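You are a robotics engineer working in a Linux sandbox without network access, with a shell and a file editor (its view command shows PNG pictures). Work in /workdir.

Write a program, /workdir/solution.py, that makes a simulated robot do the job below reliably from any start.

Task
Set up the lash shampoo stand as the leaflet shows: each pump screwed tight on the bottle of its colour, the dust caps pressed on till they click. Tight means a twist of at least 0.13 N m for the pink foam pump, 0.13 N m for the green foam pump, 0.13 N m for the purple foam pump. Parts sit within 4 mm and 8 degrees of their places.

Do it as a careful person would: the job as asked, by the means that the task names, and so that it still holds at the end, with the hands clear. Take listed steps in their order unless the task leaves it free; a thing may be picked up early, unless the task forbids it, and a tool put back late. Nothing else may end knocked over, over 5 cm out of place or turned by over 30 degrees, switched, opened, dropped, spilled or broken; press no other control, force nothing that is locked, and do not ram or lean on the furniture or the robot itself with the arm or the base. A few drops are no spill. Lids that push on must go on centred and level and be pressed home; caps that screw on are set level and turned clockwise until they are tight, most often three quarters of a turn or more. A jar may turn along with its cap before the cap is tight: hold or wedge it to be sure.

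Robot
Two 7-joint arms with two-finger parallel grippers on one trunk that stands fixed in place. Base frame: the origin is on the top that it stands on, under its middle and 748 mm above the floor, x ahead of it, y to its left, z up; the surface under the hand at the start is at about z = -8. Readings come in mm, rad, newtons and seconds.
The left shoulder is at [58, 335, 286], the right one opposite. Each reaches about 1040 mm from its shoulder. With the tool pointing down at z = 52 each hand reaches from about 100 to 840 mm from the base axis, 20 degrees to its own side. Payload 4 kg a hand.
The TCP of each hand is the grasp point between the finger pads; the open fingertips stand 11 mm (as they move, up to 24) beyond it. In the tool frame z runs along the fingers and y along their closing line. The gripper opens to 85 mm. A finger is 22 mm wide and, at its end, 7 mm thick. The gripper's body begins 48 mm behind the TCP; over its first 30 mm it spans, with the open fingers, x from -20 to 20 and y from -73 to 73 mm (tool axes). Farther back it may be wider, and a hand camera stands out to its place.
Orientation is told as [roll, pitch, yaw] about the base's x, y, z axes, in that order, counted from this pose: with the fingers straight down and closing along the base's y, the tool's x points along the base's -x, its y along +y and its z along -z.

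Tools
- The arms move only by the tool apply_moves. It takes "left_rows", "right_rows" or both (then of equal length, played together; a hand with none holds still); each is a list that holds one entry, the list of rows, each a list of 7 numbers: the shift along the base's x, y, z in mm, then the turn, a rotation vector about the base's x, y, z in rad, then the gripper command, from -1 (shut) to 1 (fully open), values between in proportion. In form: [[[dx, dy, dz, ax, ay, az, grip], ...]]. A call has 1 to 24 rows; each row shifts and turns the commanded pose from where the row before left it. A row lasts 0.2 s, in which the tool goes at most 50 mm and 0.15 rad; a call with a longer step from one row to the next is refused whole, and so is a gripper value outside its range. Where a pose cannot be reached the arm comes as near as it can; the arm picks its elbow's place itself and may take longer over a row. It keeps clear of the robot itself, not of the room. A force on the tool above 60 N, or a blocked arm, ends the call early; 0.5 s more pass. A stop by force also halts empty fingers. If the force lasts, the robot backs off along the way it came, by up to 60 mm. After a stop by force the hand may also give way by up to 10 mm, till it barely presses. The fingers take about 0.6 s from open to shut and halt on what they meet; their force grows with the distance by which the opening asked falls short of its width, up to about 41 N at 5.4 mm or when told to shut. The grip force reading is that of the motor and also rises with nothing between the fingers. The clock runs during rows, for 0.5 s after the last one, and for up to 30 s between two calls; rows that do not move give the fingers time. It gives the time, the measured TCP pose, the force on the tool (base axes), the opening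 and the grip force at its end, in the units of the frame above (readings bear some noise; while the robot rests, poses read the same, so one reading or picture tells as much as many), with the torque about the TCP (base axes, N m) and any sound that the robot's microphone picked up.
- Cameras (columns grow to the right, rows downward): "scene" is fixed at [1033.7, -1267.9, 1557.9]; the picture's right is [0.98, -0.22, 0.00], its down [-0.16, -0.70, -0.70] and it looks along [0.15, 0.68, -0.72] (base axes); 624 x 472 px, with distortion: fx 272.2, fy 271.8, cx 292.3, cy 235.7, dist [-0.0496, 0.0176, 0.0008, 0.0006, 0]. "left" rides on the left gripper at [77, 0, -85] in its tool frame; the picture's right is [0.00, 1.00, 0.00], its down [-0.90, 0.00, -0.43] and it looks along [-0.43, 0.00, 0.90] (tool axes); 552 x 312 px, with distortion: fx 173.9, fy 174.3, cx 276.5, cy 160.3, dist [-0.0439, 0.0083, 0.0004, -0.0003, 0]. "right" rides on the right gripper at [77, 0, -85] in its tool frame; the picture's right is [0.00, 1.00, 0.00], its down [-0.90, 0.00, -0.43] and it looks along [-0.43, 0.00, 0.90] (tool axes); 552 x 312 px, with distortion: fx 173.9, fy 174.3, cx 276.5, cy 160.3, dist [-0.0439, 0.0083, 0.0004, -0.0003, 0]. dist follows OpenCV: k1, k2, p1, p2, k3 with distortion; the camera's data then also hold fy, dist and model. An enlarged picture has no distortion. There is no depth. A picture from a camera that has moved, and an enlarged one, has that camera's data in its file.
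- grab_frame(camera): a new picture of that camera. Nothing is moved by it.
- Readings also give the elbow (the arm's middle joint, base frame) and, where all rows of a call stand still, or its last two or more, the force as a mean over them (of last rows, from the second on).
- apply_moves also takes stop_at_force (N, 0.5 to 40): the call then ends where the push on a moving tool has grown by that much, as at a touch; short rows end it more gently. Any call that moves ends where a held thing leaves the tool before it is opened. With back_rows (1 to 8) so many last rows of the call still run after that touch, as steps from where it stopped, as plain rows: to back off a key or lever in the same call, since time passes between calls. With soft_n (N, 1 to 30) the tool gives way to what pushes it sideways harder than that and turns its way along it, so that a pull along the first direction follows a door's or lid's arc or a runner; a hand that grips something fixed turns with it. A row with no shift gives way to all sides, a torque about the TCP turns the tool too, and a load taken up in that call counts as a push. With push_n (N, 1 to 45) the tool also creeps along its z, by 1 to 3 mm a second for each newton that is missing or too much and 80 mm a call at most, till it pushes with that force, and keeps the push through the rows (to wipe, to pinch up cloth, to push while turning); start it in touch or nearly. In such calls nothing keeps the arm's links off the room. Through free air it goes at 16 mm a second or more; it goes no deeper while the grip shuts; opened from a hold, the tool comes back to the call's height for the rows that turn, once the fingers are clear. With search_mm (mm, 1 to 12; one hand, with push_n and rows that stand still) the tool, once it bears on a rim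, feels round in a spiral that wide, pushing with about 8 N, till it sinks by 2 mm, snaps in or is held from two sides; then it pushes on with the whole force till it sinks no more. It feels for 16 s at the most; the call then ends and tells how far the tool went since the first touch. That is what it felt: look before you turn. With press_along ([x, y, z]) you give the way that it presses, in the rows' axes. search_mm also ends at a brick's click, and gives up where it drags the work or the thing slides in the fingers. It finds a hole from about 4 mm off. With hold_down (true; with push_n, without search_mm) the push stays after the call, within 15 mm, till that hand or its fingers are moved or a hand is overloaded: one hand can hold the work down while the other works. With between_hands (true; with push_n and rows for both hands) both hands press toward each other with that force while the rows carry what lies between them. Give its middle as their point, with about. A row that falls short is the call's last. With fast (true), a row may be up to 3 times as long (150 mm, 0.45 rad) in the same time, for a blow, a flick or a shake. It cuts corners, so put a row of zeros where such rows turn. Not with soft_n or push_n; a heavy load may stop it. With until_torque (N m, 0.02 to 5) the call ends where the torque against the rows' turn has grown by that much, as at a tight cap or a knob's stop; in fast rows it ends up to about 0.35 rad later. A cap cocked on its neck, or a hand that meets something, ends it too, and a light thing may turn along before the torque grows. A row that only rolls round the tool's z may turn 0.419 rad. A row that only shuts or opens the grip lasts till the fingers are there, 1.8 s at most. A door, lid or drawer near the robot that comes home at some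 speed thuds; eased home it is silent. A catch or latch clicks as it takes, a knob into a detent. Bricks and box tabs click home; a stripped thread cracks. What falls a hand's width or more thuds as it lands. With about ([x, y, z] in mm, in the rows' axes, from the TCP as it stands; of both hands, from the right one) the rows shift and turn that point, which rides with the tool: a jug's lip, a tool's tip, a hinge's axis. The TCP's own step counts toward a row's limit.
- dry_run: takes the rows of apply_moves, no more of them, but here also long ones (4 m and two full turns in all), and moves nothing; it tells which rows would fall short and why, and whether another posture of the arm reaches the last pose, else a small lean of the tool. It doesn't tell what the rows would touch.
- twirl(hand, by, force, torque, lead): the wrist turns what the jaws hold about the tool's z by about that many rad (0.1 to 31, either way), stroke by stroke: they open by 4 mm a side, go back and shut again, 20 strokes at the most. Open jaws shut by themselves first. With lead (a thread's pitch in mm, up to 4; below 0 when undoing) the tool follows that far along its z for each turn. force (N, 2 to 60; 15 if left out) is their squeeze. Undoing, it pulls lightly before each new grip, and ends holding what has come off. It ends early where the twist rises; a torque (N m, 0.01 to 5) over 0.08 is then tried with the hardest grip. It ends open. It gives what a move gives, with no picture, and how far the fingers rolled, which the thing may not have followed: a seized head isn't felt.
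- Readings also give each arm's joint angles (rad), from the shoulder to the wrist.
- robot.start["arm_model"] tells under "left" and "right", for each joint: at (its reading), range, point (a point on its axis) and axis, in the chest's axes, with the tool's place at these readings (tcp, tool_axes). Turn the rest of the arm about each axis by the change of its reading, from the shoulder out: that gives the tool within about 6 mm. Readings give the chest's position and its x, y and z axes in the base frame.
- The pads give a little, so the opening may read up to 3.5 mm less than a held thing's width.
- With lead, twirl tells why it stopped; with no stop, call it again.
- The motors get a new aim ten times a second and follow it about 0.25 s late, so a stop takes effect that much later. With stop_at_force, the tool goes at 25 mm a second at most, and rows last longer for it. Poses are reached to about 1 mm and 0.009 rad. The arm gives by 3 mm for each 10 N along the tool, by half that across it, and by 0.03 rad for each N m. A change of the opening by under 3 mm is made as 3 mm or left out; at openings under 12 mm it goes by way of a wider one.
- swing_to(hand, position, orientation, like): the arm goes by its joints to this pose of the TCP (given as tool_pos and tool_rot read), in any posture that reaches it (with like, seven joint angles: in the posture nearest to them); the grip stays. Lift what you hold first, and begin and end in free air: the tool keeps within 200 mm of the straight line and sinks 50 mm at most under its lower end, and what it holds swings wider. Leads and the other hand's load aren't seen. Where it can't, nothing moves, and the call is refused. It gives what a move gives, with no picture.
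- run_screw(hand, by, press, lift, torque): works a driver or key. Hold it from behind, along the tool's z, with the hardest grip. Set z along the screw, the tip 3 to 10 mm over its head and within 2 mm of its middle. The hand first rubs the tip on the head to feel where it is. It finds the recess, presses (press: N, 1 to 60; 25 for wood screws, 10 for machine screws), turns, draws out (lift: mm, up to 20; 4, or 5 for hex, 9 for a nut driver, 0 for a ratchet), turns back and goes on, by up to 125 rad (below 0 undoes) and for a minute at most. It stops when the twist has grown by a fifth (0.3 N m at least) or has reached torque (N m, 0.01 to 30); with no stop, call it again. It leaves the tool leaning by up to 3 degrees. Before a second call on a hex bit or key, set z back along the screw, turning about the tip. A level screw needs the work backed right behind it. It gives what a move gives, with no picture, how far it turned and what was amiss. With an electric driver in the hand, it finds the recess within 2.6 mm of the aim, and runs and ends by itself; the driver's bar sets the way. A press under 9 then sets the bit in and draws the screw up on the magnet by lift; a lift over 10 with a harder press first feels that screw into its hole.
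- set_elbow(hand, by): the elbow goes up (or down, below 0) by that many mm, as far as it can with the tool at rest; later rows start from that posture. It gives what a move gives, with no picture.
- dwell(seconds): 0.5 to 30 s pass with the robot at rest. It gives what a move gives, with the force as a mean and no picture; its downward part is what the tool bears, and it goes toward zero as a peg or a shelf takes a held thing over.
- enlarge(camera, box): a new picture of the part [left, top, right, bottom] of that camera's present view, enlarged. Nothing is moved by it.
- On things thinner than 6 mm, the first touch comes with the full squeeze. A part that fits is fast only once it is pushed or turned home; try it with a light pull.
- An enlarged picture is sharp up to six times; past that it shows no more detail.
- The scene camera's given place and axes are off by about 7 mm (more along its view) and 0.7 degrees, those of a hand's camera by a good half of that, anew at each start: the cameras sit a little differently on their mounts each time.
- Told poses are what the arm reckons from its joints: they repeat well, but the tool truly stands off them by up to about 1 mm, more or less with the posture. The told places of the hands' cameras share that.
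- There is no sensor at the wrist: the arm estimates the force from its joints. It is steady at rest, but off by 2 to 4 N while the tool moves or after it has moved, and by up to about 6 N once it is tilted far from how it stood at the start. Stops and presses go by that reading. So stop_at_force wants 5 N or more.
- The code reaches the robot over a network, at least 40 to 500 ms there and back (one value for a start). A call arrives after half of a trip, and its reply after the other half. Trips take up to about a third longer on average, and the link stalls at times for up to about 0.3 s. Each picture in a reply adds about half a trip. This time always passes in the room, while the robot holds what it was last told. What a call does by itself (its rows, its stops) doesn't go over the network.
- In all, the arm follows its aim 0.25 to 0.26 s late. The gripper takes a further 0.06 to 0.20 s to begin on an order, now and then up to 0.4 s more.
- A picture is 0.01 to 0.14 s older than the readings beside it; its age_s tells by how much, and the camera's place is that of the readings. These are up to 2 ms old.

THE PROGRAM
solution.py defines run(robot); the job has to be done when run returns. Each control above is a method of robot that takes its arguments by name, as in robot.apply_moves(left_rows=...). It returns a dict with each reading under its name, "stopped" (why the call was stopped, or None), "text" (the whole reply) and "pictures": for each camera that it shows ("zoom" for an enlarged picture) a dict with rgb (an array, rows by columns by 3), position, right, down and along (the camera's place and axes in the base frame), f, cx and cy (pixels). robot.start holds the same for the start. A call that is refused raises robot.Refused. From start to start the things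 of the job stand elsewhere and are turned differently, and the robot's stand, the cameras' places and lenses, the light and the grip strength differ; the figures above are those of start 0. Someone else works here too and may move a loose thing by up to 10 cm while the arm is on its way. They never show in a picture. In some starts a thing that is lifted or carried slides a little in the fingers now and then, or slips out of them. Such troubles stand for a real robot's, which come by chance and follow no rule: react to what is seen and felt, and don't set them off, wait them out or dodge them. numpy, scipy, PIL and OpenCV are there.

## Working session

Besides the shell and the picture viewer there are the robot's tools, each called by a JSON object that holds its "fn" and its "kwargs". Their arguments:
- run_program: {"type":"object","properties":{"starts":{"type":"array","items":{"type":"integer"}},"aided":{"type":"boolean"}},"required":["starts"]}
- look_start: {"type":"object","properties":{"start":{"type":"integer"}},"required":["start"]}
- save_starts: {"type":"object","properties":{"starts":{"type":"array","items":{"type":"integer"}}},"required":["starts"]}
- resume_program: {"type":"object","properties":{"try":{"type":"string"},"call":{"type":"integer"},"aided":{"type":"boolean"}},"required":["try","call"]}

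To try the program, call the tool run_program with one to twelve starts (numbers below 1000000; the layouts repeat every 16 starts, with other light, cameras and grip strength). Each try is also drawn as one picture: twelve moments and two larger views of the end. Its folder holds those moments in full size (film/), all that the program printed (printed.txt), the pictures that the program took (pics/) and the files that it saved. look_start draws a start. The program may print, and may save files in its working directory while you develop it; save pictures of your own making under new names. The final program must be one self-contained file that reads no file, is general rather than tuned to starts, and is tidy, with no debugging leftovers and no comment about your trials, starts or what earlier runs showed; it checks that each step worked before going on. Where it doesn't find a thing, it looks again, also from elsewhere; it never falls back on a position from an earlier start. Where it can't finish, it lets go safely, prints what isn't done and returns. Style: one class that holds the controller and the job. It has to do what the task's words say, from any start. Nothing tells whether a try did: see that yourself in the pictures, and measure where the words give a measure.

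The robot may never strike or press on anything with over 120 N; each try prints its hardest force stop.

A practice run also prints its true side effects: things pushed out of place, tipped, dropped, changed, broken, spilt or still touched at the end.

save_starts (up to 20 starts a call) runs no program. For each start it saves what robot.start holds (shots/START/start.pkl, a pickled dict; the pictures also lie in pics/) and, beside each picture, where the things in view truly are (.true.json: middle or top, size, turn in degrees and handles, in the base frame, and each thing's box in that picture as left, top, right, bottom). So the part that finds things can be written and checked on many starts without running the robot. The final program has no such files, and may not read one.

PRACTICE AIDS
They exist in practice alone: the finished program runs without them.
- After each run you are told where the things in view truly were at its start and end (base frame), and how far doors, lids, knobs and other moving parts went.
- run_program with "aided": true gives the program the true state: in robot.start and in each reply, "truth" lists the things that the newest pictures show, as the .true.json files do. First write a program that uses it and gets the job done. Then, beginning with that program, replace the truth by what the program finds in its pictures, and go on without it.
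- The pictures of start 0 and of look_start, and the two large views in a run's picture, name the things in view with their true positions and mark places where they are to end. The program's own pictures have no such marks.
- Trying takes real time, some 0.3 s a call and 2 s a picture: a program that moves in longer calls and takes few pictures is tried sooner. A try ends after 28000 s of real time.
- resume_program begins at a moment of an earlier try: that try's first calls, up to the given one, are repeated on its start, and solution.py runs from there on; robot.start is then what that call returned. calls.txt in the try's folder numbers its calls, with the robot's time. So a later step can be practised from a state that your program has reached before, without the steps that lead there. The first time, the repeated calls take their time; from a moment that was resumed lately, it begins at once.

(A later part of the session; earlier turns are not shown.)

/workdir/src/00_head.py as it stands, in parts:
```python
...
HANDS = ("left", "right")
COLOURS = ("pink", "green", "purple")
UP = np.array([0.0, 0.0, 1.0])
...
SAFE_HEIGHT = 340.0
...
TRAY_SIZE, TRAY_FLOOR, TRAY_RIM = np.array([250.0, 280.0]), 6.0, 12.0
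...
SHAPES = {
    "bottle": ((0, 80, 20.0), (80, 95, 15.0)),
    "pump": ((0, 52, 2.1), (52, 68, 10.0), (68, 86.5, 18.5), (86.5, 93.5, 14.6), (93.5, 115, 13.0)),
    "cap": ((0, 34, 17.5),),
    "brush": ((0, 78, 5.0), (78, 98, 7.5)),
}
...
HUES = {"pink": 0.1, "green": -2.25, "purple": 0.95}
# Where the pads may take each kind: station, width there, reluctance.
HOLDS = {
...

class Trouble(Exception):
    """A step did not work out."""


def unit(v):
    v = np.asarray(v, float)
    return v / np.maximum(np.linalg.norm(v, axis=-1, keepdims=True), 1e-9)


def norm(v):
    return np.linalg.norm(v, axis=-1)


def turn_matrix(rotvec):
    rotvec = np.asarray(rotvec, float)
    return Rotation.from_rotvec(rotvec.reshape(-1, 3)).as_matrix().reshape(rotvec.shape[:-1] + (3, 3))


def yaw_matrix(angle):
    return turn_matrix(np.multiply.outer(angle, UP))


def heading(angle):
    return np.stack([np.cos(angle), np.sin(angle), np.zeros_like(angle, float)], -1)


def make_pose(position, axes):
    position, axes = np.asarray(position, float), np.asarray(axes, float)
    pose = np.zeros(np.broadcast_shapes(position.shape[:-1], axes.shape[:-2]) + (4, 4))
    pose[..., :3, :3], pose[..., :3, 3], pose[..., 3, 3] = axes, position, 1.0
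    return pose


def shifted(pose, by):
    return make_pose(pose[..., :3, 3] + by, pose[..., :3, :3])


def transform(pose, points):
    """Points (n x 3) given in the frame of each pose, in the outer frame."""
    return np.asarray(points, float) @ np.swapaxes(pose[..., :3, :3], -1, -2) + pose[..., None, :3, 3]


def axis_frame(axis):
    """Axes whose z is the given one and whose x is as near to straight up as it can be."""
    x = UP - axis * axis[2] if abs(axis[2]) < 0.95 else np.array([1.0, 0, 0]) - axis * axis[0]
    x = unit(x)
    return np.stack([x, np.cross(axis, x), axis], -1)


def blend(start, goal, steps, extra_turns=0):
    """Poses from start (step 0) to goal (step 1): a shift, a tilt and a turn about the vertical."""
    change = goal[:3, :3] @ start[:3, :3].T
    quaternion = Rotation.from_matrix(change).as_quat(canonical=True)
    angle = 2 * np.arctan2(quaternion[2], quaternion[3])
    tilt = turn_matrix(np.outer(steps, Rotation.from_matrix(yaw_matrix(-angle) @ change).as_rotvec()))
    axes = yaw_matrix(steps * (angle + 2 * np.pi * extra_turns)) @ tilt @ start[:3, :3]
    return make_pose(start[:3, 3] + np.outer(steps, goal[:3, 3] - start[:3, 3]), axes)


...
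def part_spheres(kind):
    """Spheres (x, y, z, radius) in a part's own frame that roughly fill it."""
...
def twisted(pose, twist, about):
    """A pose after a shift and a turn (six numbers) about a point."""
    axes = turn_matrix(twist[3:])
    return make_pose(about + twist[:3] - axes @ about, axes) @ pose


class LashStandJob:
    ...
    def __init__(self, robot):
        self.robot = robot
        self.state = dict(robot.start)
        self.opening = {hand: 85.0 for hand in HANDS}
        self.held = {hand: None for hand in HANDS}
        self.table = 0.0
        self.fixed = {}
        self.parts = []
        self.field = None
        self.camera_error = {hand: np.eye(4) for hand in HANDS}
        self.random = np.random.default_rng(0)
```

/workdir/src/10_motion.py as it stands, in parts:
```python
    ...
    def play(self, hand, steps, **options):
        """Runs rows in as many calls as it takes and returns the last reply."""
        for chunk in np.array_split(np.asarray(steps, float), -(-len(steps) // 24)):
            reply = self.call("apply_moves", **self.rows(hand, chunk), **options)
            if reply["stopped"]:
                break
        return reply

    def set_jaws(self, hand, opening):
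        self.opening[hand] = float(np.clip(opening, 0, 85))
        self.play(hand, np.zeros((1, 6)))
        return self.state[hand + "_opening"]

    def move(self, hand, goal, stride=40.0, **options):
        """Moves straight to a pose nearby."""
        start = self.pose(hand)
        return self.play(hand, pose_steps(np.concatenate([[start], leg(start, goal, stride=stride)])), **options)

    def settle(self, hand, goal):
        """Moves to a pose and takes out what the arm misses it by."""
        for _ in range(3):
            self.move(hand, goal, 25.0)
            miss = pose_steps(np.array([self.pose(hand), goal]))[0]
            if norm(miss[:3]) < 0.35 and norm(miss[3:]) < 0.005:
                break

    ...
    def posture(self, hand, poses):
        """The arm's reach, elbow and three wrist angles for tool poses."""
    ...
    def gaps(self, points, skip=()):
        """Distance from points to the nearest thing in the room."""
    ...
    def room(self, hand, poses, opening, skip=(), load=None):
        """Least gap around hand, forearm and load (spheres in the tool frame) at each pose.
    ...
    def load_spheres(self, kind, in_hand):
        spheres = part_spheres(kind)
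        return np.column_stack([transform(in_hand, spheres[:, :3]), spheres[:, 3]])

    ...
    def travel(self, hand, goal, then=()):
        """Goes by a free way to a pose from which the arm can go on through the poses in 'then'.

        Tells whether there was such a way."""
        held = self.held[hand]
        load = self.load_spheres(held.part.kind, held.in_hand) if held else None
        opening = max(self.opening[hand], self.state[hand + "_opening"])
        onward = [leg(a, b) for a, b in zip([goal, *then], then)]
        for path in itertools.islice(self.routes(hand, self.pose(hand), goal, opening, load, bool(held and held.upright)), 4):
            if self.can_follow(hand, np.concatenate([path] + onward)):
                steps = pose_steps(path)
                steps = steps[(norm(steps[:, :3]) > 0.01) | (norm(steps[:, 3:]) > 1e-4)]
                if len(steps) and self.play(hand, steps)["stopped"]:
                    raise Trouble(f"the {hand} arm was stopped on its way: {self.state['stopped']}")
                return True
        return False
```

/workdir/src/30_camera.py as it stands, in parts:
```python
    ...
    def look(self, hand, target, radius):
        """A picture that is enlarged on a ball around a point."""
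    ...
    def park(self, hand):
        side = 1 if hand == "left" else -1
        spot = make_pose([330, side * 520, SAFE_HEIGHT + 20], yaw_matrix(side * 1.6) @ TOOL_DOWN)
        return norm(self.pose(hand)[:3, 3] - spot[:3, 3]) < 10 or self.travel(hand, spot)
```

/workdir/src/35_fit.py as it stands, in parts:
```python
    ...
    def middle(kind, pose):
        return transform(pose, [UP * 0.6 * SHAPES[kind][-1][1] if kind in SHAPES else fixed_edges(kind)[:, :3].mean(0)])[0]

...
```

```bash
cd /workdir && python3 - <<'E'
s=open('src/00_head.py').read()
a=s.index('# Where the pads may take'); b=s.index('class Trouble')
s=s[:a]+'''# Where the pads may take each kind: station, width there, reluctance. Only the first serves to fit it.
HOLDS = {
    "bottle": ((62.0, 40.0, 0.0), (88.0, 30.0, 2.0), (20.0, 40.0, 2.0)),
    "pump": ((77.5, 37.0, 0.0), (109.0, 20.5, 3.0), (38.0, 4.5, 4.0)),
    "cap": ((21.0, 35.0, 0.0),),
    "brush": ((62.0, 10.0, 0.0), (30.0, 8.0, 2.0)),
}
SQUEEZE = {"bottle": 10.0, "pump": 10.0, "cap": 4.5, "brush": 10.0}
# Each kind's seat: the height of its foot over the stand's top, and the way down to it from where it first enters.
SEAT_HEIGHT = {"bottle": -24.5, "pump": -8.5, "cap": 74.0, "brush": -24.0}
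SEAT_WAY = {"bottle": 24.5, "pump": 79.0, "cap": 29.0, "brush": 24.0}
HOVER = 14.0
THREAD_TRAVEL, COLLAR_TOP, TIGHT_TWIST = 4.0, 86.5, 0.13


'''+s[b:]
s=s.replace('''        self.parts = []
''','''        self.parts = [Record(kind=kind, colour=colour, foot=None, axis=UP, seat=None, seen_at=None, tried=[])
                      for kind, colours in (("bottle", COLOURS), ("pump", COLOURS), ("brush", (None,) * 2), ("cap", (None,) * 3))
                      for colour in colours]
        self.pockets = {}
''')
open('src/00_head.py','w').write(s)

s=open('src/10_motion.py').read()
s=s.replace('''            if reply["stopped"]:
                break
        return reply
''','''            if reply["stopped"]:
                break
        self.check_grip(hand)
        return reply

    def check_grip(self, hand):
        held = self.held[hand]
        if held and self.state[hand + "_opening"] < held.opening - 2.5:
            held.part.seen_at, self.held[hand] = self.pose(hand)[:3, 3], None
            raise Trouble(f"the {self.name(held.part)} slipped out of the fingers")

    @staticmethod
    def name(part):
        return f"{part.colour} {part.kind}" if part.colour else part.kind
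''')
s=s.replace('''    def settle(self''','''    def lower(self, hand, goal, force=6.0):
        """Moves straight toward a pose till the tool meets something; tells whether it did."""
        for _ in range(4):
            before = self.pose(hand)[:3, 3]
            if not self.move(hand, goal, 10.0, stop_at_force=force)["stopped"]:
                return False
            pushed = -np.dot(self.state[hand + "_contact_force"], unit(goal[:3, 3] - before))
            if norm(self.pose(hand)[:3, 3] - before) < 1.0 or pushed > force + 6:
                break
        return True

    def settle(self''')
s=s.replace('''        load = self.load_spheres(held.part.kind, held.in_hand) if held else None
        opening = max(self.opening[hand], self.state[hand + "_opening"])
''','''        load = self.load_spheres(held.part.kind, held.in_hand) if held else None
        opening = max(self.opening[hand], self.state[hand + "_opening"])
        upright = bool(held) and min((end @ held.in_hand)[2, 2] for end in (self.pose(hand), goal)) > 0.9
''').replace("load, bool(held and held.upright)), 4)","load, upright), 4)")
s=s.replace('''        Tells whether there was such a way."""
''','''        Tells whether there was such a way."""
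        self.park(HANDS[hand == "left"])
''')
open('src/10_motion.py','w').write(s)
E
cat > src/20_grasp.py <<'E'
    # ------------------------------------------------------------------ planning grasps

    @staticmethod
    def part_pose(part):
        return make_pose(part.foot, axis_frame(part.axis))

    @staticmethod
    def grip_poses(grip, rolls):
        """Tool poses in a part's frame. The fingers slant from the part's axis, with the camera on either
        side, and meet the axis 'depth' beyond the TCP; at roll 0 the hand stands out along the part's x."""
        z = np.array([-np.sin(grip.slant), 0.0, -np.cos(grip.slant)])
        y = np.array([0.0, grip.side, 0.0])
        pose = make_pose(UP * grip.station - z * grip.depth, np.stack([np.cross(y, z), y, z], -1))
        return make_pose(np.zeros(3), yaw_matrix(rolls)) @ pose

    @staticmethod
    def grips(kind, holds, slants, lying):
        """The ways for either hand to grip a part at these holds and slants (degrees)."""
        depths = {"bottle": (6, 11), "pump": (6, 11, 16), "cap": (10, 15), "brush": (19, 22, 25)}[kind]
        for hand, (station, width, reluctance), slant, side in itertools.product(HANDS, holds, np.radians(slants), (1, -1)):
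            for depth in (depths if width > 25 or kind == "brush" else (16, 21)) if lying else (10 if kind == "cap" else 6,):
                yield Record(hand=hand, station=station, width=width, slant=slant, side=side, depth=depth,
                             cost=reluctance + 0.08 * depth)

    def rate(self, hand, poses, ways, opening, skip, load=None, least=0.8):
        """The cost of standing at each pose and of the straight ways (shifts) to and from it."""
        stops = np.stack([poses] + [shifted(poses, way * share) for way in ways for share in (0.25, 0.6, 1.0)], 1)
        arm = self.posture(hand, stops)
        strain = np.maximum(self.strain(arm).max(1), (np.abs(arm.roll).max(1) - 2.3) / 0.6)
        cost = np.full(len(poses), np.inf)
        able = np.flatnonzero(strain < 1)
        if len(able):
            gap = self.room(hand, stops[able], opening, skip, load)
            gap = np.minimum(gap[:, 0], gap[:, 1:].min(1, initial=np.inf) - 1)
            tight = 3 * np.exp(-np.maximum(gap, 0) / 3) + 1.5 * np.exp(-np.maximum(gap, 0) / 12)
            cost[able] = np.where(gap > least, 2.5 * strain[able] ** 2 + tight, np.inf)
        return cost

    def rate_picks(self, grip, poses, skip):
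        return grip.cost + self.rate(grip.hand, poses, [-60 * poses[:, :3, 2]], grip.width + 11, skip)

    def seat_options(self, hand, kind, in_hand, width, seat):
        """Tool poses that stand a held part on a seat of the stand, and their costs."""
        foot = transform(self.fixed["stand"], [seat])[0]
        poses = make_pose(foot, yaw_matrix(np.radians(np.arange(0, 360, 10.0)))) @ np.linalg.inv(in_hand)
        return poses, self.rate(hand, poses, [UP * (SEAT_WAY[kind] + HOVER), -50 * poses[:, :3, 2]], width + 10, [])

    def rate_seating(self, grip, kind, seat):
        in_hand = np.linalg.inv(self.grip_poses(grip, 0.0))
        return self.seat_options(grip.hand, kind, in_hand, grip.width, seat)[1].min() + 1.2 * grip.slant ** 2

    def grasps(self, part, seat=None):
        """Grasps, the best first, by which a part can be put on a seat in one go; with no seat, lifted at all."""
        lying, holds = abs(part.axis[2]) < 0.7, HOLDS[part.kind]
        rolls = np.radians(np.arange(-45, 46, 7.5) if lying else np.arange(0, 360, 15.0))
        if lying:
            slants = range(30, 151, 12) if seat is None else (25, 35, 45, 55, 65, 78, 90)
        else:
            slants = (0, 12, 24, 34, 44) if part.axis[2] > 0 else (125, 135, 145)
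        found, seating = [], {}
        for grip in self.grips(part.kind, holds if seat is None else holds[:1], slants, lying):
            poses = self.part_pose(part) @ self.grip_poses(grip, rolls)
            costs = self.rate_picks(grip, poses, [part]) + (3 * rolls ** 2 if lying else 0)
            if seat is None:
                costs += 1.5 * np.arccos(np.clip(-poses[:, 2, 2], -1, 1)) ** 2
            elif np.isfinite(costs).any():
                key = grip.hand, grip.slant, grip.side
                seating[key] = seating[key] if key in seating else self.rate_seating(grip, part.kind, seat)
                costs += seating[key]
            for earlier in part.tried:
                costs += 5 * np.exp(-(turn_between(poses, earlier) / 0.35) ** 2)
            found += [Record(grip=grip, pose=pose, cost=cost) for pose, cost in zip(poses, costs) if np.isfinite(cost)]
        return sorted(found, key=lambda grasp: grasp.cost)

    def way_out(self, part, grasp):
        """The shifts by which a gripped part is drawn clear of what stands over it, if there are any."""
        if part.axis[2] > 0.9:
            return [UP * (95 if part.kind == "pump" else 45)]
        load = self.load_spheres(part.kind, np.linalg.inv(grasp.pose) @ self.part_pose(part))
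        best, best_cost = None, np.inf
        for distance in (0, 25, 50, 80, 115):
            for aside in distance * heading(np.radians(np.arange(0, 360, 30.0 if distance else 360.0))):
                corners = np.array([UP * 18, UP * 18 + aside, UP * 85 + aside])
                shifts = np.vstack([np.linspace(a, b, 7) for a, b in zip(corners, corners[1:])])
                poses = shifted(grasp.pose, shifts)
                gap = self.room(grasp.grip.hand, poses, grasp.grip.width, [part], load).min()
                cost = distance / 40 + 3 * np.exp(-gap / 5)
                if gap > 1 and cost < best_cost and self.strain(self.posture(grasp.grip.hand, poses)).max() < 1:
                    best, best_cost = list(corners), cost
        return best

    def rest_options(self, hand, seat):
        """Tool poses that set the held part down on a tray, and their costs, by how well it goes on from there."""
        held = self.held[hand]
        kind, station = held.part.kind, HOLDS[held.part.kind][0][0]
        grid = [(x, y, TRAY_FLOOR + 3) for x in (-66, -22, 22, 66) for y in (-85, -45, -5, 40, 85)]
        spots = np.vstack([transform(pose, grid) for name, pose in self.fixed.items() if name.endswith("tray")])
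        turns = yaw_matrix(np.radians(np.arange(0, 360, 22.5)))
        spheres, options = part_spheres(kind), []
        for lying in (True, False) if kind in ("bottle", "cap") else (True,):
            frames = turns @ axis_frame(heading(0.0)) if lying else turns
            offsets = lying * (UP * spheres[:, 3].max() - station * frames[:, :, 2])
            rests = make_pose(spots[:, None] + offsets, frames).reshape(-1, 4, 4)
            rests = rests[(self.gaps(transform(shifted(rests, UP * 20), spheres[:, :3])) - spheres[:, 3]).min(1) > 15]
            standing_out = -np.linalg.inv(held.in_hand)[:3, 2]
            roll = make_pose(np.zeros(3), yaw_matrix(-np.arctan2(standing_out[1], standing_out[0])))
            poses = rests @ roll @ np.linalg.inv(held.in_hand)
            costs = self.rate(hand, poses, [UP * 50, -50 * poses[:, :3, 2]], held.width + 10, [])
            keep = np.argsort(costs)[:min(250, np.isfinite(costs).sum())]
            onward = np.full(len(keep), 30.0)
            for grip in self.grips(kind, HOLDS[kind][:1], (40, 55, 78) if lying else (0, 30), lying):
                seating = self.rate_seating(grip, kind, seat)
                if np.isfinite(seating) and len(keep):
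                    onward = np.minimum(onward, seating + self.rate_picks(grip, rests[keep] @ self.grip_poses(grip, 0.0), []))
            options += zip(0.6 * costs[keep] + onward + norm(poses[keep, :2, 3] - self.pose(hand)[:2, 3]) / 300, poses[keep])
        return [pose for _, pose in sorted(options, key=lambda option: option[0])]

E
cat > src/50_handle.py <<'E'
    # ------------------------------------------------------------------ handling parts

    def take(self, part, grasps):
        """Picks a part up by the first grasp that the arm can get to; returns the hand, or None."""
        for grasp in distinct(grasps, lambda grasp: grasp.pose, 10):
            hand, goal, way_out = grasp.grip.hand, grasp.pose, self.way_out(part, grasp)
            self.opening[hand] = grasp.grip.width + 11
            if way_out and self.travel(hand, shifted(goal, -60 * goal[:3, 2]), [goal] + [shifted(goal, way) for way in way_out]):
                break
        else:
            return None
        before = self.part_pose(part)
        self.confirm(part, hand)
        goal = shifted(goal, self.middle(part.kind, self.part_pose(part)) - self.middle(part.kind, before))
        self.move(hand, shifted(goal, -22 * goal[:3, 2]))
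        part.tried.append(goal)
        if self.lower(hand, goal, 8.0) and norm(self.pose(hand)[:3, 3] - goal[:3, 3]) > 4:
            raise Trouble(f"the fingers met something on their way to the {self.name(part)}")
        self.settle(hand, goal)
        opening = self.set_jaws(hand, grasp.grip.width - SQUEEZE[part.kind])
        if not -3.8 < opening - grasp.grip.width < 4.5:
            raise Trouble(f"the fingers did not close on the {self.name(part)}")
        in_hand = np.linalg.inv(self.pose(hand)) @ self.part_pose(part)
        axis = unit(in_hand[:3, 2] * (1, 0, 1))
        held_point = (in_hand[:3, 3] + grasp.grip.station * in_hand[:3, 2]) * (1, 0, 1)
        self.held[hand] = Record(part=part, width=grasp.grip.width, opening=opening,
                                 in_hand=make_pose(held_point - grasp.grip.station * axis, axis_frame(axis)))
        part.foot, part.seat = None, None
        for way in way_out:
            self.move(hand, shifted(goal, way), 20.0)
        return hand

    def check_hold(self, hand):
        """Looks at how the held part lies in the fingers; returns by how far its ends have slid."""
        held, tool = self.held[hand], self.pose(hand)
        kind, before = held.part.kind, tool @ held.in_hand
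        view = self.look(hand, self.middle(kind, before), 0.55 * SHAPES[kind][-1][1] + 12)
        freedom = np.array([[*tool[:3, 0], 0, 0, 0], [*tool[:3, 2], 0, 0, 0], [0, 0, 0, *(0.02 * tool[:3, 1])]])
        kept, score = self.fit(kind, before, [view], 0.25 * freedom, [held.part], (1.0, 0.5))
        guesses = [twisted(before, np.r_[shift * tool[:3, 2], turn * tool[:3, 1]], tool[:3, 3] + 12 * tool[:3, 2])
                   for shift in (-6, 0, 6, 12) for turn in (-0.4, -0.2, 0, 0.2, 0.4)]
        slid, slid_score = max((self.fit(kind, guess, [view], 3 * freedom, [held.part]) for guess in guesses),
                               key=lambda result: result[1])
        pose = slid if slid_score > max(1.15 * score, 0.2) else kept
        held.in_hand = np.linalg.inv(tool) @ pose
        ends = [(0, 0, 0), (0, 0, SHAPES[kind][-1][1])]
        return norm(transform(pose, ends) - transform(before, ends)).max()

    def let_go(self, hand):
        """Opens the fingers where the held part stands, and draws the hand back."""
        held, self.held[hand] = self.held[hand], None
        pose = self.pose(hand)
        held.part.foot, held.part.axis = (pose @ held.in_hand)[:3, 3], (pose @ held.in_hand)[:3, 2]
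        held.part.tried = []
        self.set_jaws(hand, held.width + 10)
        self.move(hand, shifted(pose, -20 * pose[:3, 2]), 10.0)
        self.move(hand, shifted(pose, -55 * pose[:3, 2]))

    def set_down(self, hand, seat):
        """Sets the held part on a tray so that it can be taken by a better grasp."""
        for pose in distinct(self.rest_options(hand, seat), lambda pose: pose, 12):
            if self.travel(hand, shifted(pose, UP * 50), [pose]):
                self.check_hold(hand)
                self.move(hand, shifted(pose, UP * 15))
                self.lower(hand, shifted(pose, -UP * 8))
                return self.let_go(hand)
        raise Trouble(f"found no place to set the {self.name(self.held[hand].part)} down")

    def upright_over(self, hand, seat):
        """The pose, nearest to the hand's own, in which the held part stands on a seat."""
        part = self.pose(hand) @ self.held[hand].in_hand
        lean = np.cross(part[:3, 2], UP)
        axes = turn_matrix(unit(lean) * np.arctan2(norm(lean), part[2, 2])) @ part[:3, :3]
        return make_pose(transform(self.fixed["stand"], [seat])[0], axes) @ np.linalg.inv(self.held[hand].in_hand)

    def carry(self, hand, seat):
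        """Brings the held part upright over its seat; tells whether the arm can."""
        held = self.held[hand]
        rise = UP * (SEAT_WAY[held.part.kind] + HOVER)
        for _ in range(4):
            poses, costs = self.seat_options(hand, held.part.kind, held.in_hand, held.width, seat)
            costs += 0.15 * turn_between(poses, self.pose(hand))
            options = poses[np.argsort(costs)[:np.isfinite(costs).sum()]]
            if not any(self.travel(hand, shifted(pose, rise), [pose]) for pose in distinct(options, lambda pose: pose, 8)):
                return False
            if max(self.check_hold(hand), self.check_stand(hand)) < 4:
                break
        return True

    def insert(self, hand, seat):
        """Lowers the held part onto its seat, feeling round for the opening where it meets a rim."""
        held = self.held[hand]
        kind, goal = held.part.kind, self.upright_over(hand, seat)
        height, step = SEAT_WAY[kind] + 4, 0.9 if kind == "brush" else 1.3
        offsets = [np.zeros(3)] + [step * ring_number * heading(2 * np.pi * k / (6 * ring_number))
                                   for ring_number in (1, 2) for k in range(6 * ring_number)]
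        for offset in offsets:
            self.settle(hand, shifted(goal, offset + UP * height))
            if not self.lower(hand, shifted(goal, offset - UP * 9)):
                raise Trouble(f"the {self.name(held.part)} met nothing where its seat should be")
            height = self.pose(hand)[2, 3] - goal[2, 3]
            if height < (7 if kind in ("pump", "cap") else 5):
                return
            if kind == "cap" and height > 22 and offset.any():
                held.in_hand = held.in_hand @ make_pose(UP * SHAPES[kind][-1][1], np.diag([1, -1, -1]))
                raise Trouble("the cap seems to be upside down")
            height += 3
            self.move(hand, shifted(self.pose(hand), UP * 3))
        raise Trouble(f"the {self.name(held.part)} did not go in")

    def back_off(self):
        """Takes both hands out from among the things after a step that failed."""
        for hand in HANDS:
            pose, held = self.pose(hand), self.held[hand]
            if pose[2, 3] > SAFE_HEIGHT - 40:
                continue
            if not held and self.state[hand + "_grasp_force"] > 3:
                self.set_jaws(hand, self.state[hand + "_opening"] + 10)
            load = self.load_spheres(held.part.kind, held.in_hand) if held else None
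            ways = [UP * 100, UP * 50] if held else [-70 * pose[:3, 2], UP * 70]
            costs = [self.rate(hand, shifted(pose, way / 2)[None], [way / 2], self.opening[hand], [], load, -50)[0] for way in ways]
            self.move(hand, shifted(pose, ways[int(np.argmin(np.add(costs, (0, 0.5))))]), 20.0)

    def bring(self, part, seat):
        """One go at putting a part on its seat; raises Trouble if it isn't there after it."""
        hand = next((hand for hand in HANDS if self.held[hand] and self.held[hand].part is part), None)
        if hand is None:
            self.locate(part)
            if self.is_on(part, seat):
                return
            direct = self.grasps(part, seat)
            easy = [grasp for grasp in direct if grasp.cost < 8.5]
            hand = self.take(part, easy) or self.take(part, self.grasps(part)) or self.take(part, direct)
            if hand is None:
                raise Trouble(f"found no way to grip the {self.name(part)}")
            self.check_hold(hand)
            self.held[hand].tries = 0
        self.held[hand].tries += 1
        if self.held[hand].tries > 2 or not self.fit_to_seat(hand) or not self.carry(hand, seat):
            self.set_down(hand, seat)
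            raise Trouble(f"the {self.name(part)} needs a new grip")
        self.insert(hand, seat)
        self.let_go(hand)
        self.locate(part, hand)
        if not self.is_on(part, seat):
            raise Trouble(f"the {self.name(part)} does not sit in its place")

    def fit_to_seat(self, hand):
        """Whether the fingers hold the part by a stretch that stays clear of its seat."""
        held = self.held[hand]
        station = transform(np.linalg.inv(held.in_hand), [(0, 0, 12)])[0, 2]
        return abs(station - HOLDS[held.part.kind][0][0]) < 22

    def is_on(self, part, seat):
        """Whether a part stands on a seat; if so, it is taken to go with the stand from now on."""
        miss = transform(np.linalg.inv(self.fixed["stand"]), [self.middle(part.kind, self.part_pose(part))])[0] - seat
        miss[2] -= 0.6 * SHAPES[part.kind][-1][1]
        part.seat = seat if norm(miss[:2]) < 4.5 and abs(miss[2]) < 8 and part.axis[2] > 0.99 else None
        return part.seat is not None

E
python3 - <<'E'
s=open('/workdir/src/00_head.py').read()
s=s.replace('''def blend(''','''def turn_between(poses, pose):
    """The angles by which poses are turned from another."""
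    return np.arccos(np.clip(((poses[..., :3, :3] * pose[:3, :3]).sum((-2, -1)) - 1) / 2, -1, 1))


def distinct(options, pose_of, count):
    """The first options whose poses differ clearly from those before them."""
    chosen = []
    for option in options:
        pose = pose_of(option)
        if len(chosen) < count and all(turn_between(pose, other) > 0.25 or norm(pose[:3, 3] - other[:3, 3]) > 60 for other in chosen):
            chosen.append(pose)
            yield option


def blend(''')
open('/workdir/src/00_head.py','w').write(s)
E
```

```text
(no output)
```

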